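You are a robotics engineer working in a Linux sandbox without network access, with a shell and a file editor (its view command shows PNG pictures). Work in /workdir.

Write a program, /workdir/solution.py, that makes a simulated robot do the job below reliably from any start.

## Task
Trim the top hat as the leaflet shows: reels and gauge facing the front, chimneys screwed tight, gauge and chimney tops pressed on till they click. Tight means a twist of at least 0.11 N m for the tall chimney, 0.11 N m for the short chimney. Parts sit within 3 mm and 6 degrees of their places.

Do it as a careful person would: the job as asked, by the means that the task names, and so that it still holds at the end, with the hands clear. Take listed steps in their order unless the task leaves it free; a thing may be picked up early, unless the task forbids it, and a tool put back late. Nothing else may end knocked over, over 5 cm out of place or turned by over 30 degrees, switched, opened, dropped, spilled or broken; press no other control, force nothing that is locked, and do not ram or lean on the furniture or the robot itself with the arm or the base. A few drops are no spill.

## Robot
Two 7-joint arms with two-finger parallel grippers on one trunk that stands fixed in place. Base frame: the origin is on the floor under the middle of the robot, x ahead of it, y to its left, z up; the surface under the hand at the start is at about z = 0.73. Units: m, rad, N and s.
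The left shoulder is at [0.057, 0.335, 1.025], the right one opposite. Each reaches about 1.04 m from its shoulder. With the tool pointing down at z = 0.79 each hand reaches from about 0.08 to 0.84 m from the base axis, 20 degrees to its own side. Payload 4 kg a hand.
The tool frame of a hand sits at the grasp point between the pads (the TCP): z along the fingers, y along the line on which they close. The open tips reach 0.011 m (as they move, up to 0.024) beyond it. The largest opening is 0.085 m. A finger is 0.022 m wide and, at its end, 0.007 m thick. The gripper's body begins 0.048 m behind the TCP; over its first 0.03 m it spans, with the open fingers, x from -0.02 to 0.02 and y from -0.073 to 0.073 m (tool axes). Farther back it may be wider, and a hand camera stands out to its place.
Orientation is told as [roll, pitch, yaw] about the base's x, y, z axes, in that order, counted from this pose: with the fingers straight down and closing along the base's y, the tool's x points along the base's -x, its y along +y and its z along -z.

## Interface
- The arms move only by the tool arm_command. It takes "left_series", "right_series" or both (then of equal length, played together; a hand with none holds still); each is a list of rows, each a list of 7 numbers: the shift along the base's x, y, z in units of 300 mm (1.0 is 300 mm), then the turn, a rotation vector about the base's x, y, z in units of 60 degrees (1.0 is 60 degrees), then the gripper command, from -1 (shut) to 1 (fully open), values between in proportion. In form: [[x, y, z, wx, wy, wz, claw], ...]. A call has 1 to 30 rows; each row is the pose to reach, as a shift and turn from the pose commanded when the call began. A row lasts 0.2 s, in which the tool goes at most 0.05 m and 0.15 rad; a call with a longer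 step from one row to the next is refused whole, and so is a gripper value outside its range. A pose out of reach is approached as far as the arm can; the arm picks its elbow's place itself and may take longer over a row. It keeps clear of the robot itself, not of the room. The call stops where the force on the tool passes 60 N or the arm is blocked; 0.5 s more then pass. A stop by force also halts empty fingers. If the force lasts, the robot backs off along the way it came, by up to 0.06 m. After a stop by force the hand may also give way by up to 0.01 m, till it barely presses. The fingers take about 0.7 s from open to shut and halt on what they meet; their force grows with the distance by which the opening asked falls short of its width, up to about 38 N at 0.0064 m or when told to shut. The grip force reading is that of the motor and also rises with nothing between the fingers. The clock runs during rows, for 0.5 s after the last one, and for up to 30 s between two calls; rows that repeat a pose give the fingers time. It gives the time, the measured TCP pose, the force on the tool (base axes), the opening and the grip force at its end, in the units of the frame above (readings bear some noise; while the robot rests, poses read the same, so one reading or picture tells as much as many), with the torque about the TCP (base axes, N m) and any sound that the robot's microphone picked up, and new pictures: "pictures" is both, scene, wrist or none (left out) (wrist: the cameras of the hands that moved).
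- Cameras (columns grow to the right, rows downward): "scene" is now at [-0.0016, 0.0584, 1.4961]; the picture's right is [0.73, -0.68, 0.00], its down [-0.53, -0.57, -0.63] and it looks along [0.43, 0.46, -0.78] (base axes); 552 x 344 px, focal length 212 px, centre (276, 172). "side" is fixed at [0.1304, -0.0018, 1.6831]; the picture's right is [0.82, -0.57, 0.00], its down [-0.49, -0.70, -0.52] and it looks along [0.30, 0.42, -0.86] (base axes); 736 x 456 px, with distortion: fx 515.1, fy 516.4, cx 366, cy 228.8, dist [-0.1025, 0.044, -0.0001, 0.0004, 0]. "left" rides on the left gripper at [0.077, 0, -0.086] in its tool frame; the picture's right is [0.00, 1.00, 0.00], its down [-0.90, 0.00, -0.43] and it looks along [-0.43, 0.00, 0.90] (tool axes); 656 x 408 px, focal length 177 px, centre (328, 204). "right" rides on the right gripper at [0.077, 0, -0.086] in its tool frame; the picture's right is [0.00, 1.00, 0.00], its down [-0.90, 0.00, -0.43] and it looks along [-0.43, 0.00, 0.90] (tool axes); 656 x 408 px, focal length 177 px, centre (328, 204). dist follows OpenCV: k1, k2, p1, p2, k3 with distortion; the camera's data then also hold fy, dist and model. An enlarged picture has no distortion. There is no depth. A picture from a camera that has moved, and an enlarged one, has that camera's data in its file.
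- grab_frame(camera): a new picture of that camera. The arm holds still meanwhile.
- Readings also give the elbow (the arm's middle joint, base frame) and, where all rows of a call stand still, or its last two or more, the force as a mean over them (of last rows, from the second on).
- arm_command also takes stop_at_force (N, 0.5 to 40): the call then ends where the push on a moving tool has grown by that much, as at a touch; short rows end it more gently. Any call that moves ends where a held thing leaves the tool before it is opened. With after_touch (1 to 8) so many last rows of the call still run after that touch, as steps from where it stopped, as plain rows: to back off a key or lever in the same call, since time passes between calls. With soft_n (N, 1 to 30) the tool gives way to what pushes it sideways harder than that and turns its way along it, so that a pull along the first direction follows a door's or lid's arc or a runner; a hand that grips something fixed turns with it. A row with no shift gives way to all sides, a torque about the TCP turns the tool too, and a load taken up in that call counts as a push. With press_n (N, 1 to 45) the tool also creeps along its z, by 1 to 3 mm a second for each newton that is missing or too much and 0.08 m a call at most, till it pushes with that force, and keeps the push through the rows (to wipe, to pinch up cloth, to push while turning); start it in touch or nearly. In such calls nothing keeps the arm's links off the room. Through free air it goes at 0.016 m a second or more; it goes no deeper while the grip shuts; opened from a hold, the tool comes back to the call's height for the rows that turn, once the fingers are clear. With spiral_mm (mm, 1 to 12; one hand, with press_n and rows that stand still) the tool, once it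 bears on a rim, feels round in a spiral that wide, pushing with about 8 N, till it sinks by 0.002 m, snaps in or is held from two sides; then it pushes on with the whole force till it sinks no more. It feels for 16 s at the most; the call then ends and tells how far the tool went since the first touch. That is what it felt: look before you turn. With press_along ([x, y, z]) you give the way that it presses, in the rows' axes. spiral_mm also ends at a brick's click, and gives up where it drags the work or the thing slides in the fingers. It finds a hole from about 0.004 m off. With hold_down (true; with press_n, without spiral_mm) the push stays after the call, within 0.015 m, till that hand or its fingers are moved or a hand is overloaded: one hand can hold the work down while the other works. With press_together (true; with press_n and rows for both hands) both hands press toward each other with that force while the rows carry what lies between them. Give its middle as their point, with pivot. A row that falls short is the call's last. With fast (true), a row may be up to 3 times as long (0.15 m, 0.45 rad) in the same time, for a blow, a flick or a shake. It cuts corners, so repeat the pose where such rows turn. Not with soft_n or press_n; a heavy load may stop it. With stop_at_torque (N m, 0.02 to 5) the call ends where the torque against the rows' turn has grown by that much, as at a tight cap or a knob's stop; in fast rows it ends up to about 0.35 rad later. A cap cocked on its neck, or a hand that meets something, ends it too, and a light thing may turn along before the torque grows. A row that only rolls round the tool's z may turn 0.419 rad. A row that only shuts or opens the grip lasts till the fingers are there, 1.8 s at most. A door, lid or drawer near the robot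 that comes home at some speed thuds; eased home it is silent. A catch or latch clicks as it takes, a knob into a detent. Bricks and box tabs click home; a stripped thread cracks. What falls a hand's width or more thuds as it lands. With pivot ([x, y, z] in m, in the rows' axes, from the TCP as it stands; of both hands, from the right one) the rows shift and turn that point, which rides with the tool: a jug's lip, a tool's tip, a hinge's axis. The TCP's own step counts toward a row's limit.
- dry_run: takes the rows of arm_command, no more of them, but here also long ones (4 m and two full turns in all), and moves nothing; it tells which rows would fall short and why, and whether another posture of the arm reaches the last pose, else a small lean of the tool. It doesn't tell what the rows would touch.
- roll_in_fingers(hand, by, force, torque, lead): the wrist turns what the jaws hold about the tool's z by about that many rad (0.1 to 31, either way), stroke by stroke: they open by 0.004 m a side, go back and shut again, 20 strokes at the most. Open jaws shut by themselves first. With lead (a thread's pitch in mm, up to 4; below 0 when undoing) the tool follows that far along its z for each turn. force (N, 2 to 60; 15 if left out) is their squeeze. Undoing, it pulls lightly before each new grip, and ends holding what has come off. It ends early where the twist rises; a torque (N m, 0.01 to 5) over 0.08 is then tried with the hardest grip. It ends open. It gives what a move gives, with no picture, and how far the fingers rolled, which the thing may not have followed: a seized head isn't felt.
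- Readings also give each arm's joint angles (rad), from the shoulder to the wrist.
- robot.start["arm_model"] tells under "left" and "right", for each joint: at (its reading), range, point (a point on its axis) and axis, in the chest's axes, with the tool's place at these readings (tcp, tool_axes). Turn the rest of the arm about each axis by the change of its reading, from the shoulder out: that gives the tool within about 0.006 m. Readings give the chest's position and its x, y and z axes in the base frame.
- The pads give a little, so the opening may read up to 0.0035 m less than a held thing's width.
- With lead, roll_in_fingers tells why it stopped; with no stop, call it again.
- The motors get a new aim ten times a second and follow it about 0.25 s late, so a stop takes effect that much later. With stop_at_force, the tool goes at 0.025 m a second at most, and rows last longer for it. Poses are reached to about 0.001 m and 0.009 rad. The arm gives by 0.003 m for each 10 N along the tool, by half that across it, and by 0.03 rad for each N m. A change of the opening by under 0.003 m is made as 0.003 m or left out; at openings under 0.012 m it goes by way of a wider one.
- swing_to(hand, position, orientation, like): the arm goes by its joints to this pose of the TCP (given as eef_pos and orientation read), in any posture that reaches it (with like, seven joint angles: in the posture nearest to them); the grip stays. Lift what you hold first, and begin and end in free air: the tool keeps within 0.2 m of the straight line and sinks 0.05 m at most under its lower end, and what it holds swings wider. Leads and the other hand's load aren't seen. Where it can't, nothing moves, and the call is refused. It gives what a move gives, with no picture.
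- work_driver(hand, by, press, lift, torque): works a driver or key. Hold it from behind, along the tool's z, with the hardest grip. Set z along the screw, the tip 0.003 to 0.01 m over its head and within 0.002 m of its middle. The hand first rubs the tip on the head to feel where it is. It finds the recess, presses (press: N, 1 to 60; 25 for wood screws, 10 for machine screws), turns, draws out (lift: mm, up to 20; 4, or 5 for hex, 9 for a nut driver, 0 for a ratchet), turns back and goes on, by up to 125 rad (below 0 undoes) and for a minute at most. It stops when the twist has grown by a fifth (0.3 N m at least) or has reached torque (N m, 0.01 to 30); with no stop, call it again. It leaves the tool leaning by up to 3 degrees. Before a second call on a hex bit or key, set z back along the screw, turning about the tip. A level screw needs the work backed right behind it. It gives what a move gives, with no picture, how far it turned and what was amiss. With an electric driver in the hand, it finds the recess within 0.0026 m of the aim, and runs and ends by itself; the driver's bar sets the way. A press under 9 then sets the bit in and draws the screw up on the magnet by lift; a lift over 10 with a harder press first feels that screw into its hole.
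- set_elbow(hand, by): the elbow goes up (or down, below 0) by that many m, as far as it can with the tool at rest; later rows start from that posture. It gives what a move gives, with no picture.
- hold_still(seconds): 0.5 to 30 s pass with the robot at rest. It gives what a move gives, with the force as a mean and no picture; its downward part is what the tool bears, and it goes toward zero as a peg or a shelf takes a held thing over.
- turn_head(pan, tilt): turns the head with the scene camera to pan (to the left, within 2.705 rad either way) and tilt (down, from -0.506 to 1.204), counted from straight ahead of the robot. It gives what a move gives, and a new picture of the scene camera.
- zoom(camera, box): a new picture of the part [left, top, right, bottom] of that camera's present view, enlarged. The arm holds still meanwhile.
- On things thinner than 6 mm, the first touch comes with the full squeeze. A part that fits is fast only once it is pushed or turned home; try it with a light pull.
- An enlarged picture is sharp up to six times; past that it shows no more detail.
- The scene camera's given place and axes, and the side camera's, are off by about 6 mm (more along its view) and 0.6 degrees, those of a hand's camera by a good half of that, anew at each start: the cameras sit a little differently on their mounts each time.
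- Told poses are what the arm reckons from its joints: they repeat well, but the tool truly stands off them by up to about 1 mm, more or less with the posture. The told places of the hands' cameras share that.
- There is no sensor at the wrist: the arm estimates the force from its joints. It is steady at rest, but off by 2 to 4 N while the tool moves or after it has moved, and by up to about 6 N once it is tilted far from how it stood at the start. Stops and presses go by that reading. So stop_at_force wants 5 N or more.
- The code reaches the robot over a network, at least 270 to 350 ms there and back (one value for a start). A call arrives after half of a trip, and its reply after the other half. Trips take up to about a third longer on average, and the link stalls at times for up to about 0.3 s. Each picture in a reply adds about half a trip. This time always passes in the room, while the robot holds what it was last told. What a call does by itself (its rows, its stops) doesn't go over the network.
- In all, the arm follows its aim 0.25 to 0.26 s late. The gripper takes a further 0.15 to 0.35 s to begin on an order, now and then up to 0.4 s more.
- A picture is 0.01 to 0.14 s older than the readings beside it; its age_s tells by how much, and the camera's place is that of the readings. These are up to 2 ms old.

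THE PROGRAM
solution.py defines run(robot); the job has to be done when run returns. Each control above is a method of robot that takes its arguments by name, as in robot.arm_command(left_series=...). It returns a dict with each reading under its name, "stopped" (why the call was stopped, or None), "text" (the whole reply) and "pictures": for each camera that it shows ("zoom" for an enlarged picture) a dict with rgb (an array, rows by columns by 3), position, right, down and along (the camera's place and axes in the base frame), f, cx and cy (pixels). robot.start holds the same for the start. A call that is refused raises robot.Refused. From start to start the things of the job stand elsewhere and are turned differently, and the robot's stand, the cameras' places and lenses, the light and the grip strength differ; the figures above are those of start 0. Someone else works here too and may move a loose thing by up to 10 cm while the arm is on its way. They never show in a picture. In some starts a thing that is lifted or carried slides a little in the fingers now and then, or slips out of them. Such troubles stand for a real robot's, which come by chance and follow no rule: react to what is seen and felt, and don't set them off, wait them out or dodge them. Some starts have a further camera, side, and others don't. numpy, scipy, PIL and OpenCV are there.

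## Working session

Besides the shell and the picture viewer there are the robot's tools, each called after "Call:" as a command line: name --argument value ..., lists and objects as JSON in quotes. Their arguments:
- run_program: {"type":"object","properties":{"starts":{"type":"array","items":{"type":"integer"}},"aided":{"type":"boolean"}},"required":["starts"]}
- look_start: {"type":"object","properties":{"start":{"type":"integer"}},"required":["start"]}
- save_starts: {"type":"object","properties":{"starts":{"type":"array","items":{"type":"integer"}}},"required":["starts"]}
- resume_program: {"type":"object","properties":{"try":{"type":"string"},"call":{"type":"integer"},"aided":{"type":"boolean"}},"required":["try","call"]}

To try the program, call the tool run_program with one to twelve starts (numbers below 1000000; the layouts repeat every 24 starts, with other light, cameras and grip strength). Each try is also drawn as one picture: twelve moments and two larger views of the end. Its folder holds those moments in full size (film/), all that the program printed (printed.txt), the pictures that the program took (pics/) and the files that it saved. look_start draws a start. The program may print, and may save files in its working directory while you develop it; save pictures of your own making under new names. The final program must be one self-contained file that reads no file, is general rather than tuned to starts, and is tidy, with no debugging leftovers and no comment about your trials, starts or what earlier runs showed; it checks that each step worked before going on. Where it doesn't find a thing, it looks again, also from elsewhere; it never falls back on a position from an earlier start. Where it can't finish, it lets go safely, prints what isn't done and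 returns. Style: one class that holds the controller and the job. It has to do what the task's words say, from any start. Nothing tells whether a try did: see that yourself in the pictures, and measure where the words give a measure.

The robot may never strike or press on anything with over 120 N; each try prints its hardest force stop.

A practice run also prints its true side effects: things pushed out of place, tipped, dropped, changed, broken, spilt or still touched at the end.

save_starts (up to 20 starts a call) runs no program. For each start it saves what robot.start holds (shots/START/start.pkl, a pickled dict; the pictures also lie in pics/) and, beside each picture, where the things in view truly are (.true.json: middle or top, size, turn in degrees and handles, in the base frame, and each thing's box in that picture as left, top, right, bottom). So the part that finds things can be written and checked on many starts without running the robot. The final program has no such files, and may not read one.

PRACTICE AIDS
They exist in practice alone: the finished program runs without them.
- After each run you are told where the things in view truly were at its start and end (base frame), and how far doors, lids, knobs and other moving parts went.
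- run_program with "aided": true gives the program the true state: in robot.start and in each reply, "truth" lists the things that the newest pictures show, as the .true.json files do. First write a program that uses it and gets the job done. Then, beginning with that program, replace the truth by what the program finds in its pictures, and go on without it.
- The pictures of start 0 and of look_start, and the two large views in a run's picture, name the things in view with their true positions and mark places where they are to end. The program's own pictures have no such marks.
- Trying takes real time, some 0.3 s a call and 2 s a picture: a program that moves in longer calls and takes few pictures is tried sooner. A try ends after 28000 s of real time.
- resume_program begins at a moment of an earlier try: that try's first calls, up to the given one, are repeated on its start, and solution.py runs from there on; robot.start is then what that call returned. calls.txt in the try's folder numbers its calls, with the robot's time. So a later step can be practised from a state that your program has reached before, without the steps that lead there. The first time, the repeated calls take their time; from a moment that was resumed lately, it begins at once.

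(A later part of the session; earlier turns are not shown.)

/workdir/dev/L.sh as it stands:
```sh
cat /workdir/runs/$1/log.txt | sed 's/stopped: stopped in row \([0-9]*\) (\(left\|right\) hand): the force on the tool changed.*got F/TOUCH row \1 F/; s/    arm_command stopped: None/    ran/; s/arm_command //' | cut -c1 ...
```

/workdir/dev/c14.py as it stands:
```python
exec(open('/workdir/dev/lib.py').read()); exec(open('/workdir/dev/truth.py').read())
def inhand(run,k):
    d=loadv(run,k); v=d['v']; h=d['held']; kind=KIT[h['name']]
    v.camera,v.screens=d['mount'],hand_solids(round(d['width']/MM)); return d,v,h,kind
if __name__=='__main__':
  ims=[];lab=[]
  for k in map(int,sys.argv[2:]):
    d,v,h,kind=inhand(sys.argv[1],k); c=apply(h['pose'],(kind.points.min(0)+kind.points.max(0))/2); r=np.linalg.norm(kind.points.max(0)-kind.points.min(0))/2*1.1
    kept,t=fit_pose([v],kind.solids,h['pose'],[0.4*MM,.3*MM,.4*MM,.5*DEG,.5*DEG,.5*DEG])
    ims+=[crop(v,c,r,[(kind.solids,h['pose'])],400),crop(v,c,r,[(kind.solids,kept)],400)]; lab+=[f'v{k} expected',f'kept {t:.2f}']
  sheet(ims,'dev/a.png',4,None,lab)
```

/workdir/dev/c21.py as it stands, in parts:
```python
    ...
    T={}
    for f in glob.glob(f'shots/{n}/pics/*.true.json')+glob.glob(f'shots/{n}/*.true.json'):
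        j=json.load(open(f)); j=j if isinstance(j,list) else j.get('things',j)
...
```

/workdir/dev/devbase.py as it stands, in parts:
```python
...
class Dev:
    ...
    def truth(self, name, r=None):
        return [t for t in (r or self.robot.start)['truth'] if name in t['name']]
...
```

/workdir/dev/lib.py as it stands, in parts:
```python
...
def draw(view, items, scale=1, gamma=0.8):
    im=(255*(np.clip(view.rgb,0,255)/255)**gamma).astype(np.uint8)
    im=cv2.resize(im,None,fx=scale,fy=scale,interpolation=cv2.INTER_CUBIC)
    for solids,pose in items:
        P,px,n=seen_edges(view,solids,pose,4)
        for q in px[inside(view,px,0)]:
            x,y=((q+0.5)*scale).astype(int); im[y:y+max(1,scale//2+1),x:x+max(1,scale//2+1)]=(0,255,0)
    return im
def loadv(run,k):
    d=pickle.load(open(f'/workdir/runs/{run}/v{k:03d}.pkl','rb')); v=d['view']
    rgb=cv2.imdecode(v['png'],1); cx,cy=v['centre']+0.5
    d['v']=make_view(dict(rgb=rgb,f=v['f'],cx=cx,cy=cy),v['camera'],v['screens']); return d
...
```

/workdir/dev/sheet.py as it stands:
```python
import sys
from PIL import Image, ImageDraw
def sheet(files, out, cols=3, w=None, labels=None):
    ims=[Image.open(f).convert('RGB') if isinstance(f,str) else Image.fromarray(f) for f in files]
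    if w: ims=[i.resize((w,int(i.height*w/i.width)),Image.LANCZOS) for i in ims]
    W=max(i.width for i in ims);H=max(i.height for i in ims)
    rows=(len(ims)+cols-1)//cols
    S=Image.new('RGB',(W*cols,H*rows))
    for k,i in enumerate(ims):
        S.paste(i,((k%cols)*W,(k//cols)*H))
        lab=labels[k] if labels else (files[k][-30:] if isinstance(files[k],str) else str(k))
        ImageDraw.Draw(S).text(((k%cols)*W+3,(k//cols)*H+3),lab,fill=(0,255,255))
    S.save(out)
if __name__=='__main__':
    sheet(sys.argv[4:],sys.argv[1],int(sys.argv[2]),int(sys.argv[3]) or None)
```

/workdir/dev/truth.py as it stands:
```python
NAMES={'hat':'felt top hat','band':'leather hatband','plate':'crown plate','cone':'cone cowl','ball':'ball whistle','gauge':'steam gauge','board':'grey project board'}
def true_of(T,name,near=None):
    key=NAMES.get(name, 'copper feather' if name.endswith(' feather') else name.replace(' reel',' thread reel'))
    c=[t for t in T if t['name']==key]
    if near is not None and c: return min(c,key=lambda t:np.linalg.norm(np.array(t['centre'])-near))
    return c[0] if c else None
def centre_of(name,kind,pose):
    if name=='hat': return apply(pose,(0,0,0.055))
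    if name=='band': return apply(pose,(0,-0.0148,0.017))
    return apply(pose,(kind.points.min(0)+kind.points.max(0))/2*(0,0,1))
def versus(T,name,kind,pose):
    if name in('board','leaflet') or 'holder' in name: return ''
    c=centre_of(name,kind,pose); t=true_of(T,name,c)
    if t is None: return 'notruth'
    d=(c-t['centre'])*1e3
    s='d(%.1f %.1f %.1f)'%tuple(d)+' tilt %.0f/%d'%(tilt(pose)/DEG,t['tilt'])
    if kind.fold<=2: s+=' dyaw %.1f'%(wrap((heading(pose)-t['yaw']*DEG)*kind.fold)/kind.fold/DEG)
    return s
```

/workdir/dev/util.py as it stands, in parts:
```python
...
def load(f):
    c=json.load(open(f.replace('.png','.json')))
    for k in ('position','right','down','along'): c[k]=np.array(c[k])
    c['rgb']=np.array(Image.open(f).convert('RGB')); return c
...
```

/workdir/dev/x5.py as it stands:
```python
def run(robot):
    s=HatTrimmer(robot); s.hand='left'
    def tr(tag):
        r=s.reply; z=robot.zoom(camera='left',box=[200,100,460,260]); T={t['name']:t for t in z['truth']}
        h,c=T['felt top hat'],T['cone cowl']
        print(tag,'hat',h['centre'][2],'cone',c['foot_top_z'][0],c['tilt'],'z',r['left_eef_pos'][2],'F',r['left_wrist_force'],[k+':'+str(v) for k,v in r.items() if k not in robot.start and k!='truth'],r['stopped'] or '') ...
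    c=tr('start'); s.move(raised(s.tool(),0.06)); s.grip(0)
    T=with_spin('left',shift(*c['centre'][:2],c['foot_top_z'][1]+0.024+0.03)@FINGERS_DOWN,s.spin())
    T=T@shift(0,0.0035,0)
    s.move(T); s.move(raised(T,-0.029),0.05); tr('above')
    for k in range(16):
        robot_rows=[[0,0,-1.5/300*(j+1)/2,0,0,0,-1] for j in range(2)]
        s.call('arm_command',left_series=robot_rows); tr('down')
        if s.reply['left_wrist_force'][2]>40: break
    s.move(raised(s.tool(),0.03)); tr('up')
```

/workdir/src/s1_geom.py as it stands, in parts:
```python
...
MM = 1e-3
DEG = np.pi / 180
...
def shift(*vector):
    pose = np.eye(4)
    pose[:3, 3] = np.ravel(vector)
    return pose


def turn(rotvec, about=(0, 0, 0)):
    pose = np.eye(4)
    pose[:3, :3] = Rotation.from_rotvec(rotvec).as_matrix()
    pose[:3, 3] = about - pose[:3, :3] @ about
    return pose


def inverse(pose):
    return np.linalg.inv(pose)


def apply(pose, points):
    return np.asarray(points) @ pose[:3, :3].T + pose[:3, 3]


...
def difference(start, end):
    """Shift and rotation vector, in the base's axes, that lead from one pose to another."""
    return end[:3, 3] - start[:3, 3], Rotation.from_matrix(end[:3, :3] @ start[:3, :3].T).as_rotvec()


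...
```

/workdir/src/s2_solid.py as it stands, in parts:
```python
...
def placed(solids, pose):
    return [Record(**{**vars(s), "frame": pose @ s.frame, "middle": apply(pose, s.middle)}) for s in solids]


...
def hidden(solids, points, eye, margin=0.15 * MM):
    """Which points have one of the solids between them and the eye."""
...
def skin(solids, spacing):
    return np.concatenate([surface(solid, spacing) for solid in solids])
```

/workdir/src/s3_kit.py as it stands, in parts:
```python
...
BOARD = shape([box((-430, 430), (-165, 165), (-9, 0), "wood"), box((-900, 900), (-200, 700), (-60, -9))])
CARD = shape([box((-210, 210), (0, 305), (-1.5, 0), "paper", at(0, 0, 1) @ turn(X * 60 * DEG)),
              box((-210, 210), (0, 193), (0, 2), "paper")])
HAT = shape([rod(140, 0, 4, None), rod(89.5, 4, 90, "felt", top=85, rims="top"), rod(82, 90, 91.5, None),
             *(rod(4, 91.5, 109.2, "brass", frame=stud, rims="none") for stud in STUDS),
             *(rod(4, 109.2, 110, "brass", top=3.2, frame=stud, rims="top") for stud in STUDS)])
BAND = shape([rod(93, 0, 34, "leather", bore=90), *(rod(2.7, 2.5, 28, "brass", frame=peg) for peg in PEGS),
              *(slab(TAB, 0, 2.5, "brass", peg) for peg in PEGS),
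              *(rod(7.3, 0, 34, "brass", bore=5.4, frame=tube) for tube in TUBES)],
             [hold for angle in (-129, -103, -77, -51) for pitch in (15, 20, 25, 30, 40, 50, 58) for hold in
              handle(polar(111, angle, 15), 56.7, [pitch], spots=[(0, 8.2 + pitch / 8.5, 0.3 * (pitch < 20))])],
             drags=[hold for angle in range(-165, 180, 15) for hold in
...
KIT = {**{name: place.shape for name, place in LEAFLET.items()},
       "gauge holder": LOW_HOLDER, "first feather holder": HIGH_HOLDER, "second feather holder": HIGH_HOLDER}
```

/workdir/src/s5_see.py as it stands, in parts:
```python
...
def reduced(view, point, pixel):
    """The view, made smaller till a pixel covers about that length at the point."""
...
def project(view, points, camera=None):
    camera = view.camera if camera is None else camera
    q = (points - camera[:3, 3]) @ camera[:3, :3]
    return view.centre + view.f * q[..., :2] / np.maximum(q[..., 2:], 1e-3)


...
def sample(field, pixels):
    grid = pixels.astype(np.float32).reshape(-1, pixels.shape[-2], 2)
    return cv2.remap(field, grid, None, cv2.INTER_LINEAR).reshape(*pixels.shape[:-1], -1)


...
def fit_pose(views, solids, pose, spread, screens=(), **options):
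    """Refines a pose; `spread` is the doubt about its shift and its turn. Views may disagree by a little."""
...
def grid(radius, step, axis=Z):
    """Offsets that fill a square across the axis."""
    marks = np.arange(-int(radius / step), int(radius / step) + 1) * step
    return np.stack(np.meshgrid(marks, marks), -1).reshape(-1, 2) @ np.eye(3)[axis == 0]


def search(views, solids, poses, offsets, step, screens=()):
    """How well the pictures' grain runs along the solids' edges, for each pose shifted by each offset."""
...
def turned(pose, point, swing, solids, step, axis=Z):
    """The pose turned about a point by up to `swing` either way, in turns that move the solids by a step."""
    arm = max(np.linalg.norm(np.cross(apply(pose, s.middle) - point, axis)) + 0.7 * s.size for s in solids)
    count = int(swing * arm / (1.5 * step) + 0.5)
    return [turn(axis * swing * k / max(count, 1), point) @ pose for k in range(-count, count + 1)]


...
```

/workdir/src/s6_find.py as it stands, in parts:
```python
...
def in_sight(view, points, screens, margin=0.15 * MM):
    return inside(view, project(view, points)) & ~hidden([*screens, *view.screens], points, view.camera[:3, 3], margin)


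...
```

Call:
resume_program --try "027_start7" --call 383 --aided true

```text
start 7: the program crashed; ended at 785 s after 0 calls; force stops 0; side effects: none; picture: runs/030_start7/film.png
truly, at the start (base frame, m): felt top hat middle [0.4, 0.55, 0.794], turned -90.0 degrees; leather hatband middle [0.333, 0.873, 0.756], turned -140.0 degrees; red thread reel middle [0.275, 0.28, 0.757], turned -90.0 degrees; yellow thread reel middle [0.275, 0.4, 0.757], turned -90.0 degrees; green thread reel middle [0.27, 0.235, 0.757], turned 42.0 degrees; blue thread reel middle [0.275, 0.34, 0.757], turned -90.0 degrees; purple thread reel middle [0.345, 0.232, 0.757], turned -31.0 degrees; copper feather middle [0.525, 0.295, 0.8], turned -90.0 degrees; copper feather middle [0.525, 0.235, 0.8], turned -90.0 degrees; crown plate middle [0.459, 0.136, 0.748], turned -158.0 degrees; tall chimney middle [0.46, 0.225, 0.773], turned -90.0 degrees; cone cowl middle [0.222, 0.29, 0.742], turned 104.0 degrees; short chimney middle [0.395, 0.225, 0.762], turned -90.0 degrees; ball whistle middle [0.598, 0.21, 0.743], turned -106.0 degrees; steam gauge middle [0.52, 0.37, 0.769], turned -90.0 degrees; grey project board middle [0.4, 0.55, 0.746], turned -90.0 degrees
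truly, at the end (base frame, m): felt top hat middle [0.398, 0.551, 0.793], turned -105.0 degrees; leather hatband middle [0.382, 0.555, 0.76], turned -104.0 degrees; red thread reel middle [0.351, 0.655, 0.764], turned -6.0 degrees; yellow thread reel middle [0.31, 0.624, 0.764], turned 6.0 degrees; green thread reel middle [0.287, 0.579, 0.764], turned 178.0 degrees; blue thread reel middle [0.286, 0.528, 0.764], turned 51.0 degrees; purple thread reel middle [0.308, 0.482, 0.764], turned -98.0 degrees; copper feather middle [0.525, 0.295, 0.8], turned -90.0 degrees; copper feather middle [0.525, 0.235, 0.8], turned -90.0 degrees; crown plate middle [0.394, 0.553, 0.839], turned -105.0 degrees; tall chimney middle [0.422, 0.58, 0.867], turned 149.0 degrees; cone cowl middle [0.422, 0.58, 0.904], turned -76.0 degrees; short chimney middle [0.405, 0.514, 0.856], turned -123.0 degrees; ball whistle middle [0.598, 0.21, 0.743], turned -106.0 degrees; steam gauge middle [0.52, 0.37, 0.769], turned -90.0 degrees; grey project board middle [0.4, 0.55, 0.746], turned -90.0 degrees
Traceback (most recent call last):
  File "solution.py", line 1678, in run
    s=HatTrimmer(robot); s.hand='left'
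  File "solution.py", line 875, in __init__
    self.lens = {hand: robot.start["pictures"][hand] for hand in SHOULDERS}
                       ~~~~~~~~~~~~~~~~~~~~~~~^^^^^^
KeyError: 'left'
```

```bash
cd /workdir; sed -i "s/    s=HatTrimmer(robot); s.hand='left'/    s=object.__new__(HatTrimmer); s.robot,s.reply,s.hand,s.held,s.opening=robot,robot.start,'left',None,{'left':0.044}/" dev/x5.py; cat src/s*.py dev/x5.py > solution.py
```

```text
(no output)
```

Call:
resume_program --try "027_start7" --call 383 --aided true

```text
start 7: the program ran to its end; ended at 821 s after 38 calls; force stops 0; side effects: none; picture: runs/031_start7/film.png
truly, at the start (base frame, m): felt top hat middle [0.4, 0.55, 0.794], turned -90.0 degrees; leather hatband middle [0.333, 0.873, 0.756], turned -140.0 degrees; red thread reel middle [0.275, 0.28, 0.757], turned -90.0 degrees; yellow thread reel middle [0.275, 0.4, 0.757], turned -90.0 degrees; green thread reel middle [0.27, 0.235, 0.757], turned 42.0 degrees; blue thread reel middle [0.275, 0.34, 0.757], turned -90.0 degrees; purple thread reel middle [0.345, 0.232, 0.757], turned -31.0 degrees; copper feather middle [0.525, 0.295, 0.8], turned -90.0 degrees; copper feather middle [0.525, 0.235, 0.8], turned -90.0 degrees; crown plate middle [0.459, 0.136, 0.748], turned -158.0 degrees; tall chimney middle [0.46, 0.225, 0.773], turned -90.0 degrees; cone cowl middle [0.222, 0.29, 0.742], turned 104.0 degrees; short chimney middle [0.395, 0.225, 0.762], turned -90.0 degrees; ball whistle middle [0.598, 0.21, 0.743], turned -106.0 degrees; steam gauge middle [0.52, 0.37, 0.769], turned -90.0 degrees; grey project board middle [0.4, 0.55, 0.746], turned -90.0 degrees
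truly, at the end (base frame, m): felt top hat middle [0.397, 0.549, 0.793], turned -105.0 degrees; leather hatband middle [0.381, 0.554, 0.76], turned -104.0 degrees; red thread reel middle [0.35, 0.654, 0.764], turned -6.0 degrees; yellow thread reel middle [0.309, 0.624, 0.764], turned 6.0 degrees; green thread reel middle [0.286, 0.578, 0.764], turned 178.0 degrees; blue thread reel middle [0.285, 0.527, 0.764], turned 51.0 degrees; purple thread reel middle [0.306, 0.481, 0.764], turned -98.0 degrees; copper feather middle [0.525, 0.295, 0.8], turned -90.0 degrees; copper feather middle [0.525, 0.235, 0.8], turned -90.0 degrees; crown plate middle [0.392, 0.55, 0.839], turned -105.0 degrees; tall chimney middle [0.421, 0.578, 0.867], turned 149.0 degrees; cone cowl middle [0.421, 0.578, 0.903], turned -76.0 degrees; short chimney middle [0.403, 0.512, 0.856], turned -123.0 degrees; ball whistle middle [0.598, 0.21, 0.743], turned -106.0 degrees; steam gauge middle [0.52, 0.37, 0.769], turned -90.0 degrees; grey project board middle [0.4, 0.55, 0.746], turned -90.0 degrees
start hat 0.793 cone 0.892 0 z 0.9518 F [1.8, -0.1, 0.4] [] 
above hat 0.793 cone 0.892 0 z 0.9403 F [0.0, -1.2, 1.0] ["left joints allow a turn about the tool's z of:[3.316, -5.061]"] 
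down hat 0.793 cone 0.892 0 z 0.9402 F [-0.3, -1.7, 2.0] ["left joints allow a turn about the tool's z of:[3.316, -5.061]"] 
down hat 0.793 cone 0.892 0 z 0.9401 F [-0.9, -1.8, 5.7] ["left joints allow a turn about the tool's z of:[3.316, -5.061]"] 
down hat 0.793 cone 0.892 0 z 0.9399 F [-1.6, -2.7, 10.9] ["left joints allow a turn about the tool's z of:[3.316, -5.061]"] 
down hat 0.793 cone 0.892 0 z 0.9399 F [-1.3, -3.0, 10.1] ["left joints allow a turn about the tool's z of:[3.316, -5.061]"] 
down hat 0.793 cone 0.891 1 z 0.9396 F [-2.2, -2.8, 11.3] ["left joints allow a turn about the tool's z of:[3.316, -5.061]"] 
down hat 0.793 cone 0.891 0 z 0.9389 F [-3.1, -3.1, 14.8] ["left joints allow a turn about the tool's z of:[3.316, -5.061]", 'heard:snap'] 
down hat 0.793 cone 0.891 0 z 0.9388 F [-1.8, -1.6, 20.4] ["left joints allow a turn about the tool's z of:[3.316, -5.061]"] 
down hat 0.793 cone 0.891 0 z 0.9388 F [-2.2, -1.9, 23.1] ["left joints allow a turn about the tool's z of:[3.316, -5.061]"] 
down hat 0.793 cone 0.891 0 z 0.9387 F [-0.8, -1.1, 21.1] ["left joints allow a turn about the tool's z of:[3.316, -5.061]"] 
down hat 0.793 cone 0.891 0 z 0.9386 F [-1.4, -1.1, 26.0] ["left joints allow a turn about the tool's z of:[3.316, -5.061]"] 
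down hat 0.793 cone 0.891 0 z 0.9386 F [-1.4, -1.1, 27.5] ["left joints allow a turn about the tool's z of:[3.316, -5.061]"] 
down hat 0.793 cone 0.891 0 z 0.9384 F [-1.9, -1.4, 35.3] ["left joints allow a turn about the tool's z of:[3.316, -5.061]"] 
down hat 0.793 cone 0.891 0 z 0.9383 F [-1.0, -0.8, 31.9] ["left joints allow a turn about the tool's z of:[3.316, -5.061]"] 
down hat 0.793 cone 0.891 0 z 0.9383 F [-2.9, -1.1, 38.3] ["left joints allow a turn about the tool's z of:[3.316, -5.061]"] 
down hat 0.793 cone 0.891 0 z 0.9383 F [-2.8, -1.1, 41.0] ["left joints allow a turn about the tool's z of:[3.316, -5.061]"] 
up hat 0.793 cone 0.891 0 z 0.948 F [1.0, -1.6, -0.4] ["left joints allow a turn about the tool's z of:[3.316, -3.84]"]
```

```bash
cd /workdir; for s in 0 6; do sh dev/L.sh 027_start$s 130 | grep -v "ran F\|grip\|PLAN\|round\|close" | tail -n +7 | head -32 | grep "band\|TROUB\|inhand\|ref\|BRING" ; echo; done; sh dev/L.sh 027_start2 150 | grep -A12 "BRING band" | head -24
```

```text
[38|116] BRING band
[41|124]   locate v22 band True 0.69 moved [ 0.8 -0.5  0. ] 0.1 err d(0.5 -0.3 0.0) tilt 0/0 dyaw 0.0
[45|132]   ref v23 true-est world [-0.2  0.4  0. ] tool [ 0.4 -0.1  0.1] tilt 0/0
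[48|141]   inhand v24 true-est world [-1.  -0.2  0.3] tool [-0.6  0.7 -0.5] tilt 0/0
[54|153]   check v26 band True 0.74 d(-0.5 0.4 -0.0) tilt 0/0 dyaw 0.3 TRUE in hat [ -1. -15.  21.] foot 4 yaw 1 tilt 0
[54|153] BRING red reel
[61|167]   ref v28 true-est world [-1.3 -0.7  0. ] tool [1.3 0.4 0.3] tilt 0/0
[64|173]   inhand v29 true-est world [-0.4  0.1  0.3] tool [-0.3  0.3 -0.4] tilt 0/0
[65|173]   locate v30 band True 0.56 moved [ 0.7 -0.2  0. ] 0.2 err d(0.2 0.2 -0.0) tilt 0/0 dyaw 0.4
[70|182]   locate v31 band True 0.66 moved [-0.1  0.6  0. ] 0.1 err d(0.0 0.8 -0.0) tilt 0/0 dyaw 0.3
[70|182] BRING yellow reel
[76|192]   ref v33 true-est world [-0.8  0.2  0. ] tool [0.2 0.7 0. ] tilt 0/0
[79|199]   inhand v34 true-est world [-0.5  0.4 -0.6] tool [-0.7 -0.2  0.4] tilt 0/0
[80|199]   locate v35 band True 0.61 moved [-0.2 -0.2  0. ] 0.1 err d(-0.2 0.6 -0.0) tilt 0/0 dyaw 0.4
[85|208]   locate v36 band True 0.49 moved [-0.5  0.4  0. ] 0.0 err d(-0.7 1.0 -0.0) tilt 0/0 dyaw 0.3
[85|208] BRING green reel
[91|219]   ref v38 true-est world [-0.1 -0.2  0. ] tool [ 0.2  0.1 -0. ] tilt 0/0
[94|225]   inhand v39 true-est world [ 0.9 -0.5  0. ] tool [ 0.9  0.3 -0. ] tilt 1/1
[95|225]   locate v40 band False 0.26 moved [0. 0. 0.] 0.0 err d(-0.7 1.0 -0.0) tilt 0/0 dyaw 0.3

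[45|132] BRING band
[47|138]   locate v26 band True 0.74 moved [ 1.4 -0.8  0. ] 0.0 err d(-0.2 0.5 0.0) tilt 0/0 dyaw 0.4
[54|156]   locate v27 band True 0.73 moved [-0.7 -1.1  0. ] 0.0 err d(-1.0 0.1 0.2) tilt 0/0 dyaw 0.1
[54|156]   dragged band d(-1.0 0.1 0.2) tilt 0/0 dyaw 0.1 to goal [0.5 1.  0.2]
[54|156] BRING band
[59|170]   locate v28 band True 0.71 moved [0.8 0.1 0. ] 0.0 err d(-0.3 0.2 0.2) tilt 0/0 dyaw 0.0
[63|178]   ref v29 true-est world [ 0.1  0.4 -0.2] tool [-0.1 -0.4  0.1] tilt 0/0
[66|184]   inhand v30 true-est world [ 0.6  0.5 -0.4] tool [ 0.  -0.8  0.4] tilt 0/0
[72|194]   check v32 band True 0.74 d(0.0 0.6 0.1) tilt 0/0 dyaw -0.0 TRUE in hat [ -1. -17.  21.] foot 4 yaw -1 tilt 0
[72|194] BRING red reel
[78|205]   ref v34 true-est world [-0.1 -0.7 -0.1] tool [0.7 0.1 0.1] tilt 0/0
[81|211]   inhand v35 true-est world [ 0.2 -0.5 -0.3] tool [0.4 0.3 0.3] tilt 0/0
[82|211]   locate v36 band True 0.73 moved [-0.3 -0.9  0. ] 0.2 err d(-0.2 -0.2 0.1) tilt 0/0 dyaw -0.2
[87|220]   locate v37 band False 0.00 moved [0. 0. 0.] 0.0 err d(-1.2 -0.2 0.1) tilt 0/0 dyaw -0.2
[87|220] BRING yellow reel
[93|230]   ref v39 true-est world [-0.3 -0.5 -0.1] tool [ 0.5 -0.   0.2] tilt 0/0
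[96|237]   inhand v40 true-est world [-1.3  0.4 -0.1] tool [-1.3  0.3 -0.2] tilt 0/0
[97|237]   locate v41 band True 0.62 moved [0.6 1.1 0. ] 0.0 err d(-0.6 0.9 0.1) tilt 0/0 dyaw -0.2
[102|243]   inhand v42 true-est world [-1.5  0.4  0.5] tool [-1.3  0.3 -0.9] tilt 0/0
[103|243]   locate v43 band True 0.61 moved [-0.1 -0.5  0. ] 0.1 err d(-0.7 0.4 0.1) tilt 0/0 dyaw -0.3

[45|122] BRING band
[45|122] PLAN band left lean 20/20 w 56.7  0.0s
[47|128]   locate v25 band True 0.75 moved [0.5 2.1 0. ] 0.1 err d(-0.9 1.7 0.0) tilt 0/0 dyaw 0.7
[49|134]     ran F [ 1.  -0.4 -0.1] 
[50|136]   grip 56.3
[51|136]   ref v26 true-est world [ 0.9 -0.   0. ] tool [ 0.8 -0.   0.3] tilt 0/0
[54|142]   inhand v27 true-est world [-0.1 -0.5 -0.6] tool [0.1 0.4 0.7] tilt 0/1
[55|142]   locate v28 hat True 0.64 moved [0.2 1.5 0. ] 0.1 err d(0.4 1.8 -0.0) tilt 0/0 dyaw 0.5
[57|150]     ran F [0.1 0.3 4.1] 
[57|150]   put: above goal [ 0.3 -0.6  0.2]
[60|154]   locate v29 hat True 0.78 moved [-0.1  0.6  0. ] 3.0 err d(0.4 2.4 -0.0) tilt 0/0 dyaw 3.5
[60|154] TROUBLE the band doesn't sit right
[60|154]   check v29 band False 0.44 d(4.9 4.0 0.6) tilt 2/0 dyaw 2.6 TRUE in hat [ -0.7 -14.8  21. ] foot 4 yaw 0 tilt 0
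[60|154] BRING band
[60|154] PLAN band left lean 18/20 w 56.7  0.2s
[62|156]   locate v30 band True 0.69 moved [-4.7 -2.4  0.1] 3.2 err d(0.0 2.4 0.1) tilt 1/0 dyaw 0.4
[64|161]     ran F [-0.8 -2.1 -0.8] 
[65|163]   grip 56.3
[66|163]   ref v31 true-est world [ 1.  -1.3 -0.1] tool [1.4 0.6 0.7] tilt 0/1
[69|167]   inhand v32 true-est world [ 0.8 -1.4  0.2] tool [1.3 0.8 0.3] tilt 1/0
[70|167]   locate v33 hat True 0.69 moved [-0.9 -0.5  0. ] 3.4 err d(-0.6 1.8 -0.0) tilt 0/0 dyaw 0.1
[72|176]     ran F [ 1.1 -1.2  1.6] 
[72|176]   put: above goal [ 0.  -0.5 -0.5]
[75|179]   locate v34 hat True 0.76 moved [0.1 0.8 0. ] 3.0 err d(-0.4 2.6 -0.0) tilt 0/0 dyaw -2.9
```

```bash
cd /workdir; cat > dev/c22.py <<'E'
exec(open('/workdir/dev/lib.py').read()); exec(open('/workdir/dev/truth.py').read())
KINDS={**KIT,'hat':HAT,'board':BOARD,'leaflet':CARD}
ims=[];lab=[]
for a in sys.argv[1:]:
    run,k=a.split(':'); d=loadv(run,int(k)); v=d['v']
    S=[s for n,(p,e) in d['things'].items() if n not in('board','leaflet',d['held'] and d['held']['name']) for s in placed(KINDS[n].solids,p)]
    if d['held']: S+=placed(KINDS[d['held']['name']].solids,d['tool']@d['held']['pose'])
    S.sort(key=lambda s:-np.linalg.norm(s.middle-v.camera[:3,3]))
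    ims.append(draw(v,[(S,np.eye(4))])); lab.append(a+' f%.0f'%v.f)
sheet(ims,'dev/a.png',2,None,lab)
E
python3 dev/c22.py 027_start6:37 027_start0:40 027_start7:49 027_start7:102
```

```text
(no output)
```

View /workdir/dev/a.png

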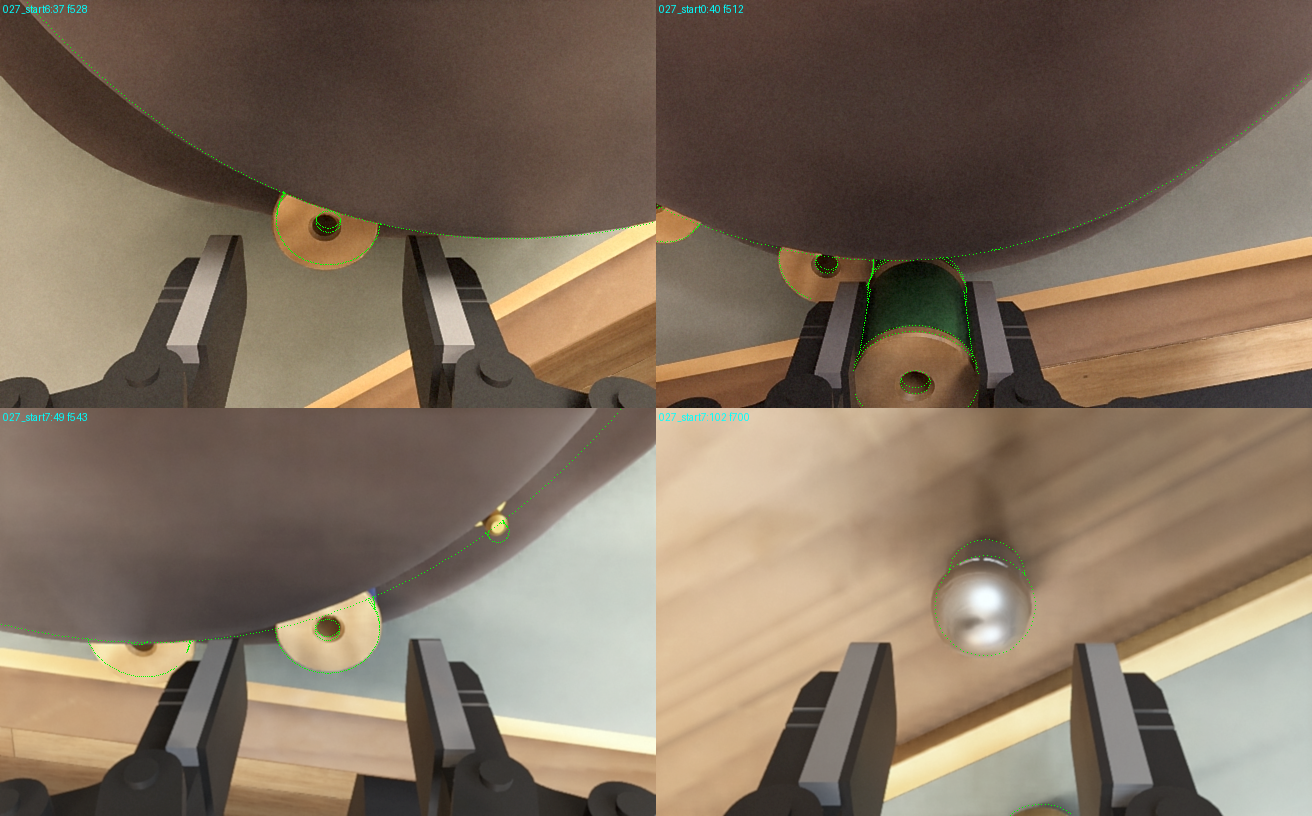

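```bash
cd /workdir; python3 - <<'E'
import re,glob,numpy as np
for f in sorted(glob.glob('runs/02[3-7]*/log.txt')):
    ref=None;name=''
    for l in open(f):
        m=re.search(r'BRING (.*)',l)
        if m: name=m[1]
        m=re.search(r'(ref|inhand) v(\d+) true-est world \[(.*?)\] tool \[(.*?)\] tilt (.*)',l)
        if m:
            t=np.array(m[4].split(),float)
            if m[1]=='ref': ref=t
            elif np.linalg.norm(t-ref)>1.6 or abs(np.diff([float(x) for x in m[5].split('/')])[0])>2: print(f[5:15],name,m[2],'slid',np.round(t-ref,1),'world',m[3],m[5])
        if 'heard' in l or 'slipped' in l: print(f[5:15],name,l[:120].strip())
E
sh dev/L.sh 027_start6 130 | tail -22 | grep -v "ran F\|grip\|PLAN"
```

```text
023_start0  [109|244]     arm_command stopped: None F [ 0.  -0.3 -1.2] ['heard: thud, thud, thud']
023_start7  [58|155]     arm_command stopped: None F [ 0.4 -1.9 -1.2] ['heard: thud']
024_start6  [87|215] TROUBLE the band slipped out of the fingers
025_start6  [134|283] TROUBLE the band slipped out of the fingers
027_start0 red reel 29 slid [-1.6 -0.1 -0.7] world -0.4  0.1  0.3 0/0
027_start0 green reel 44 slid [-0.1 -0.2 -2.5] world 0.  0.2 2.4 0/0
027_start0 green reel 46 slid [ 0.4 -0.8 -2.3] world 0.7 0.6 2.2 0/0
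027_start6 yellow reel 40 slid [-1.8  0.3 -0.4] world -1.3  0.4 -0.1 0/0
027_start6 yellow reel 42 slid [-1.8  0.3 -1.1] world -1.5  0.4  0.5 0/0
027_start6 yellow reel 44 slid [-1.8 -0.6 -1.4] world -1.1  1.2  0.8 0/0
027_start7 band 24 slid [-1.3 -0.1  3. ] world  0.3  1.1 -3.3 2/0
[138|297]   put: above goal [ 0.2 -0.3 -0. ]
[140|300] BRING green reel
[142|304]   locate v52 green reel True 0.71 moved [1.  0.7 0. ] 0.0 err d(0.3 1.1 0.1) tilt 0/0
[146|309]   ref v53 true-est world [ 0.1 -1.  -0.1] tool [ 0.9 -0.3  0.1] tilt 0/0
[149|315]   inhand v54 true-est world [ 1.5 -0.4  0.5] tool [ 1.5  0.  -0.5] tilt 0/0
[150|315]   locate v55 band False 0.00 moved [0. 0. 0.] 0.0 err d(-0.7 0.3 0.1) tilt 0/0 dyaw 0.4
[150|315] TROUBLE the band isn't where it was
[152|320]   inhand v56 true-est world [ 0.9  0.1 -0.1] tool [ 0.8 -0.3  0.1] tilt 1/0
[154|324]     TOUCH row 4 F [-0.9  0.6  2. ] 
[154|324]   put: above goal [-0.5 -0.5 -0.1]
[156|327] BRING green reel
[158|330]   locate v57 green reel True 0.72 moved [ 1.4 -0.   0. ] 0.0 err d(0.7 0.4 0.1) tilt 0/0
[162|336]   ref v58 true-est world [ 0.2 -0.4 -0.1] tool [ 0.3 -0.2  0.1] tilt 0/0
[165|342]   inhand v59 true-est world [ 1.4 -0.6 -0. ] tool [ 1.5  0.2 -0. ] tilt 0/0
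[166|342]   locate v60 band False 0.00 moved [0. 0. 0.] 0.0 err d(-0.7 0.3 0.1) tilt 0/0 dyaw 0.4
[166|342] TROUBLE the band isn't where it was
```

```bash
cd /workdir; cat > dev/c23.py <<'E'
exec(open('/workdir/dev/c14.py').read().split("if __name__")[0])
import re
def pairs(pat):
    for f in sorted(glob.glob('runs/%s/log.txt'%pat)):
        for m in re.finditer(r'(ref|inhand) v(\d+) ',open(f).read()):
            if m[1]=='ref': ref=int(m[2])
            else: yield f.split('/')[1],ref,int(m[2])
if __name__=='__main__':
  SP=[3*MM,.4*MM,3*MM,1*DEG,5*DEG,1*DEG]
  for run,a,b in pairs('027*'):
    d,v,h,kind=inhand(run,a); d2,v2,_,_=inhand(run,b)
    c=h['pose']@shift(kind.mark); S=placed(kind.solids,shift(-kind.mark))
    r,s1=fit_pose([v],S,c,SP,reaches=(4,2.5,1.5,1.5)); q,s2=fit_pose([v2],S,r,SP,reaches=(4,2.5,1.5,1.5))
    f=lambda p,q:np.round(np.r_[difference(p,q)][[0,2,4]]/(MM,MM,DEG),1)
    print(run[4:],b,h['name'][:6],'bias',f(c,r),'%.2f'%s1,'diff',f(r,q),'%.2f'%s2)
E
OMP_NUM_THREADS=1 python3 dev/c23.py
```

```text
start0 24 band bias [-0.4 -0.4 -0.2] 0.69 diff [-0.2  0.4 -0.2] 0.70
start0 29 red re bias [-1.1 -0.3 -3.6] 0.67 diff [-0.  -0.1 -0.6] 0.75
start0 34 yellow bias [-0.2 -0.8 -0.6] 0.61 diff [ 0.1  0.  -0.1] 0.62
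start0 39 green  bias [-0.  -0.6 -0.4] 0.46 diff [-1.3 -0.7 -3.8] 0.47
start0 41 green  bias [-0.  -0.6 -0.4] 0.46 diff [-0.2 -0.1 -0.4] 0.52
start0 44 green  bias [ 0.  -0.4 -0.7] 0.56 diff [-2.6 -0.2 -2.9] 0.49
start0 46 green  bias [ 0.  -0.4 -0.7] 0.56 diff [-0.3 -1.7 -0.1] 0.54
start0 49 green  bias [ 0.4 -0.8 -0.2] 0.58 diff [-1.6 -0.4 -4.1] 0.44
start2 27 band bias [-0.3 -0.8  0. ] 0.80 diff [-0.1  0.3 -0.1] 0.79
start2 32 band bias [-0.2  0.1 -0.4] 0.20 diff [ 0.2 -0.3 -0. ] 0.78
start2 37 band bias [-0.1  0.1 -0.1] 0.18 diff [ 0.5 -0.7  0.1] 0.80
start6 30 band bias [-0.2 -0.  -0.4] 0.71 diff [0.  0.1 0.3] 0.67
start6 35 red re bias [-0.2 -0.4 -1.1] 0.52 diff [-2.1  1.2 -2.8] 0.58
start6 40 yellow bias [-0.1 -0.9 -0.5] 0.61 diff [-1.5 -0.8 -0.9] 0.61
start6 42 yellow bias [-0.1 -0.9 -0.5] 0.61 diff [-1.6 -0.7 -0.9] 0.60
start6 44 yellow bias [-0.1 -0.9 -0.5] 0.61 diff [-1.5 -0.7 -0.9] 0.61
start6 49 green  bias [-0.3 -1.2  0. ] 0.50 diff [-0.  -0.3 -0.6] 0.48
start6 51 green  bias [-0.3 -1.2  0. ] 0.50 diff [-0.4  0.1 -0.6] 0.54
start6 54 green  bias [-0.8  0.3 -1.4] 0.48 diff [-1.7  1.  -2.6] 0.54
start6 56 green  bias [-0.8  0.3 -1.4] 0.48 diff [-1.8  1.1 -2.7] 0.65
start6 59 green  bias [ 0.1 -1.  -0.2] 0.54 diff [-0.1 -0.1 -0.6] 0.48
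start7 24 band bias [-0.4 -0.3 -0.7] 0.73 diff [-1.2  3.3 -1.4] 0.76
start7 29 red re bias [-0.1 -0.5 -1. ] 0.64 diff [ 0.2 -0.3 -0.1] 0.71
start7 34 yellow bias [-0.4 -0.2 -0.5] 0.65 diff [ 0.1  0.1 -0.1] 0.71
start7 39 green  bias [-0.  -0.7 -0.8] 0.69 diff [-0.2  0.4 -0.2] 0.69
start7 44 blue r bias [-0.8 -0.2 -4.2] 0.76 diff [ 0.1 -0.2 -0.3] 0.79
start7 47 blue r bias [ 0.  -0.7 -0.6] 0.55 diff [-0.1 -0.2 -0.4] 0.50
start7 52 purple bias [-1.  -0.6 -0.9] 0.56 diff [ 0.4 -0.5 -0.1] 0.46
start7 57 plate bias [-0.5  0.  -0.4] 0.76 diff [-0.1  0.1  0.3] 0.79
start7 62 short  bias [-0.3 -0.1 -0.7] 0.62 diff [ 0.  -0.   0.1] 0.50
start7 75 tall c bias [-0.6 -0.3 -0.4] 0.70 diff [ 0.3 -0.1  0.2] 0.65
start7 99 cone bias [ 0.1 -0.4 -0. ] 0.68 diff [ 0.2 -0.3  0.1] 0.66
```

```bash
cd /workdir; cat >> src/s5_see.py <<'E'
def imprint(view, kind, pose):
    """Points on a part at which a picture shows clear edges, and the grain at each."""
    solids = placed(kind.solids, pose)
    view = reduced(view, apply(pose, kind.mark), 0.5 * MM)
    points = skin(solids, (1.2 if kind is BAND else 0.6) * MM)
    points = points[in_sight(view, points, solids) & ~hidden(view.screens, points, view.camera[:3, 3], -1.5 * MM)]
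    pixels = project(view, points)
    _, once = np.unique(np.round(pixels), axis=0, return_index=True)
    grain = sample(view.grain, pixels[once, None])[:, 0]
    best = np.argsort(-np.linalg.norm(grain, axis=1))[:min(500, len(once) // 2)]
    return Record(points=apply(inverse(pose), points[once][best]), grain=grain[best])


def follow(view, kind, marks, pose, pivot):
    """The pose to which a part has slid or swivelled in the plane of the pads, and how well its imprint fits."""
    view = reduced(view, apply(pose, kind.mark), 0.5 * MM)
    for radius, step, swing in ((14 * MM, 0.7 * MM, 25 * DEG), (MM, 0.2 * MM, 1.5 * DEG)):
        offsets, best = grid(radius, step, Y), (-np.inf, None, 0.0)
        for option in turned(pose, pivot, swing, kind.solids, step, Y):
            pixels = project(view, apply(option, marks.points) + offsets[:, None])
            fits = sample(view.grain, pixels).reshape(len(offsets), -1) @ marks.grain.ravel() / np.sum(marks.grain ** 2)
            merit = fits - 6 * np.linalg.norm(offsets, axis=1) - 0.2 * np.linalg.norm(difference(pose, option)[1])
            if merit.max() > best[0]:
                best = merit.max(), shift(offsets[merit.argmax()]) @ option, fits[merit.argmax()]
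        _, pose, share = best
    return pose, share


E
cat > dev/c24.py <<'E'
exec(open('/workdir/dev/c23.py').read().split("if __name__=='__main__':\n  SP")[0])
for run,a,b in pairs(sys.argv[1]):
    d,v,h,kind=inhand(run,a); d2,v2,_,_=inhand(run,b); t0=time.time()
    m=imprint(v,kind,h['pose']); t1=time.time()
    out=[]
    for pert in (np.eye(4),shift(4*MM,0,-5*MM)@turn(Y*9*DEG,12*MM*Z)):
        q,s=follow(v2,kind,m,pert@h['pose'],12*MM*Z); c=shift(kind.mark)
        out+=[np.round(np.r_[difference(h['pose']@c,q@c)][[0,2,4]]/(MM,MM,DEG),1),'%.2f'%s]
    print(run[4:],b,h['name'][:6],len(m.points),*out,'%.1f %.1f'%(t1-t0,(time.time()-t1)/2))
E
OMP_NUM_THREADS=1 python3 dev/c24.py '027*'
```

```text
start0 24 band 500 [-0.2  0.5 -0.3] 0.75 [-0.1  0.4  0.1] 0.75 0.0 5.4
start0 29 red re 500 [ 0.2 -0.7 -1.5] 0.87 [ 1.4 -2.2 -1.1] 0.87 0.0 0.7
start0 34 yellow 500 [0. 0. 0.] 0.76 [ 0.5 -1.  -0.7] 0.76 0.0 0.8
start0 39 green  500 [-0.2  0.2 -0.7] 0.64 [-0.1  0.1 -0.6] 0.64 0.0 0.7
start0 41 green  500 [-0.   0.  -0.7] 0.78 [ 0.2 -0.2 -0.6] 0.78 0.0 0.7
start0 44 green  500 [ 0.  -2.1 -0.5] 0.53 [ 0.6 -2.9 -0.6] 0.54 0.0 0.7
start0 46 green  500 [ 0.  -1.6  0. ] 0.70 [ 1.1 -3.2 -0.6] 0.70 0.0 0.7
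start0 49 green  500 [-0.2  0.2  0. ] 0.60 [-0.1 -0.1 -0.6] 0.60 0.0 0.7
start2 27 band 500 [-0.3  0.7 -0.4] 0.88 [-0.4  0.6 -0.5] 0.88 0.0 4.7
start2 32 band 500 [ 0.  -0.2  0. ] 0.58 [ 0.  -0.1 -0. ] 0.58 0.0 4.7
start2 37 band 500 [0. 0. 0.] 0.72 [-0.2  0.3 -0.2] 0.72 0.0 5.0
start6 30 band 500 [0. 0. 0.] 0.88 [ 0.  -0.   0.2] 0.88 0.0 5.6
start6 35 red re 500 [ 0.   0.  -0.8] 0.81 [ 0.4 -0.6 -0.6] 0.81 0.0 0.7
start6 40 yellow 500 [-2.1  0.   0. ] 0.69 [-1.5 -0.8 -0.6] 0.70 0.0 0.7
start6 42 yellow 500 [-2.1  0.   0. ] 0.69 [-1.5 -0.8 -0.6] 0.70 0.0 0.7
start6 44 yellow 500 [-2.1  0.   0. ] 0.69 [-1.5 -0.8 -0.6] 0.70 0.0 0.7
start6 49 green  500 [-1.4  2.1  0. ] 0.65 [-0.7  0.9 -0.6] 0.65 0.0 0.7
start6 51 green  500 [-0.   0.  -0.8] 0.74 [-0.1  0.1 -0.6] 0.74 0.0 0.7
start6 54 green  500 [-0.  -0.2 -0.8] 0.69 [-0.1 -0.1 -0.6] 0.68 0.0 0.7
start6 56 green  500 [-0.  -0.  -0.8] 0.84 [ 0.6 -0.6 -0.6] 0.83 0.0 0.7
start6 59 green  500 [-0.2  0.2 -0.8] 0.68 [-0.1  0.1 -0.6] 0.68 0.0 0.7
start7 24 band 500 [-1.1  3.2 -1.5] 0.92 [-1.2  3.3 -1.5] 0.92 0.0 4.8
start7 29 red re 500 [ 0.4 -0.8 -0.7] 0.99 [ 0.8 -1.3 -0.4] 0.99 0.0 0.8
start7 34 yellow 500 [ 0.4 -0.8 -0.8] 0.79 [ 0.8 -1.4 -1. ] 0.80 0.0 0.7
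start7 39 green  500 [ 0.  -0.2  0. ] 0.95 [ 1.1 -2.  -0.6] 0.94 0.0 0.7
start7 44 blue r 500 [ 0.7 -1.1 -0.7] 0.92 [ 0.8 -1.2 -0.6] 0.92 0.0 0.7
start7 47 blue r 500 [-0.2  0.2  0. ] 0.89 [ 0.9 -1.6 -0.6] 0.88 0.0 0.7
start7 52 purple 500 [-0.4  0.6  0. ] 0.76 [-1.   1.9  1.3] 0.77 0.0 0.8
start7 57 plate 500 [0.  0.9 0. ] 0.74 [-0.2  2.1  1.7] 0.75 0.1 1.8
start7 62 short  500 [0. 0. 0.] 0.68 [0.  0.  0.7] 0.65 0.0 0.8
start7 75 tall c 500 [-0.5 -0.5 -1.1] 0.92 [ 0.  -1.  -1.4] 0.92 0.0 1.3
start7 99 cone 500 [0. 0. 0.] 0.39 [ 1.6 -2.6  9. ] 0.38 0.0 0.6
```

```bash
cd /workdir; cat > dev/c25.py <<'E'
exec(open('/workdir/dev/lib.py').read()); exec(open('/workdir/dev/truth.py').read())
for run in sorted(glob.glob('runs/02[0-7]*')):
    F=sorted(glob.glob(run+'/v*.pkl'))[:30]; n=int(run.split('start')[1]); T0=[]
    for f in glob.glob(f'shots/{n}/pics/*.true.json'):
        T=json.load(open(f)); T0+=T if isinstance(T,list) else T['things']
    times={int(l.split()[0]):l.split()[1] for l in open(run+'/calls.txt')}; last={}; done=set()
    for f in F:
        d=pickle.load(open(f,'rb'))
        if d.get('held'): break
        for t in d['truth']:
            c=[o for o in T0 if o['name']==t['name']]
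            if c and min(np.linalg.norm(np.subtract(o['centre'],t['centre'])) for o in c)>0.015 and t['name'] not in done:
                done.add(t['name']); print(run[5:],t['name'],c[0]['centre'],'->',t['centre'],'between',last.get(t['name']),'and',times.get(d.get('call')),'tcp',np.round(d['tool'][:3,3],2))
            elif t['name'] not in done: last[t['name']]=(times.get(d.get('call')),np.round(d['tool'][:3,3],2).tolist())
E
python3 dev/c25.py 2>&1 | cut -c1-220
```

```text
Traceback (most recent call last):
  File "/workdir/dev/c25.py", line 6, in <module>
    times={int(l.split()[0]):l.split()[1] for l in open(run+'/calls.txt')}; last={}; done=set()
                                                   ~~~~^^^^^^^^^^^^^^^^^^
FileNotFoundError: [Errno 2] No such file or directory: 'runs/021_start9/calls.txt'
```

```bash
cd /workdir; sed -i "s/^    F=sorted(glob.glob(run+'\/v\*.pkl'))\[:30\];/    if not os.path.exists(run+'\/calls.txt'): continue\n&/" dev/c25.py; python3 dev/c25.py 2>&1 | cut -c1-220
```

```text
022_start7 yellow thread reel [0.275, 0.4, 0.757] -> [0.347, 0.383, 0.757] between ('96.0', [0.23, 0.47, 0.85]) and 101.1 tcp [0.32 0.25 0.87]
026_start6 leather hatband [0.431, 0.821, 0.756] -> [0.414, 0.816, 0.756] between ('112.2', [0.32, 0.87, 0.8]) and 129.7 tcp [0.35 0.71 0.81]
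027_start6 leather hatband [0.431, 0.821, 0.756] -> [0.414, 0.815, 0.756] between ('138.1', [0.32, 0.87, 0.8]) and 155.8 tcp [0.35 0.71 0.81]
```

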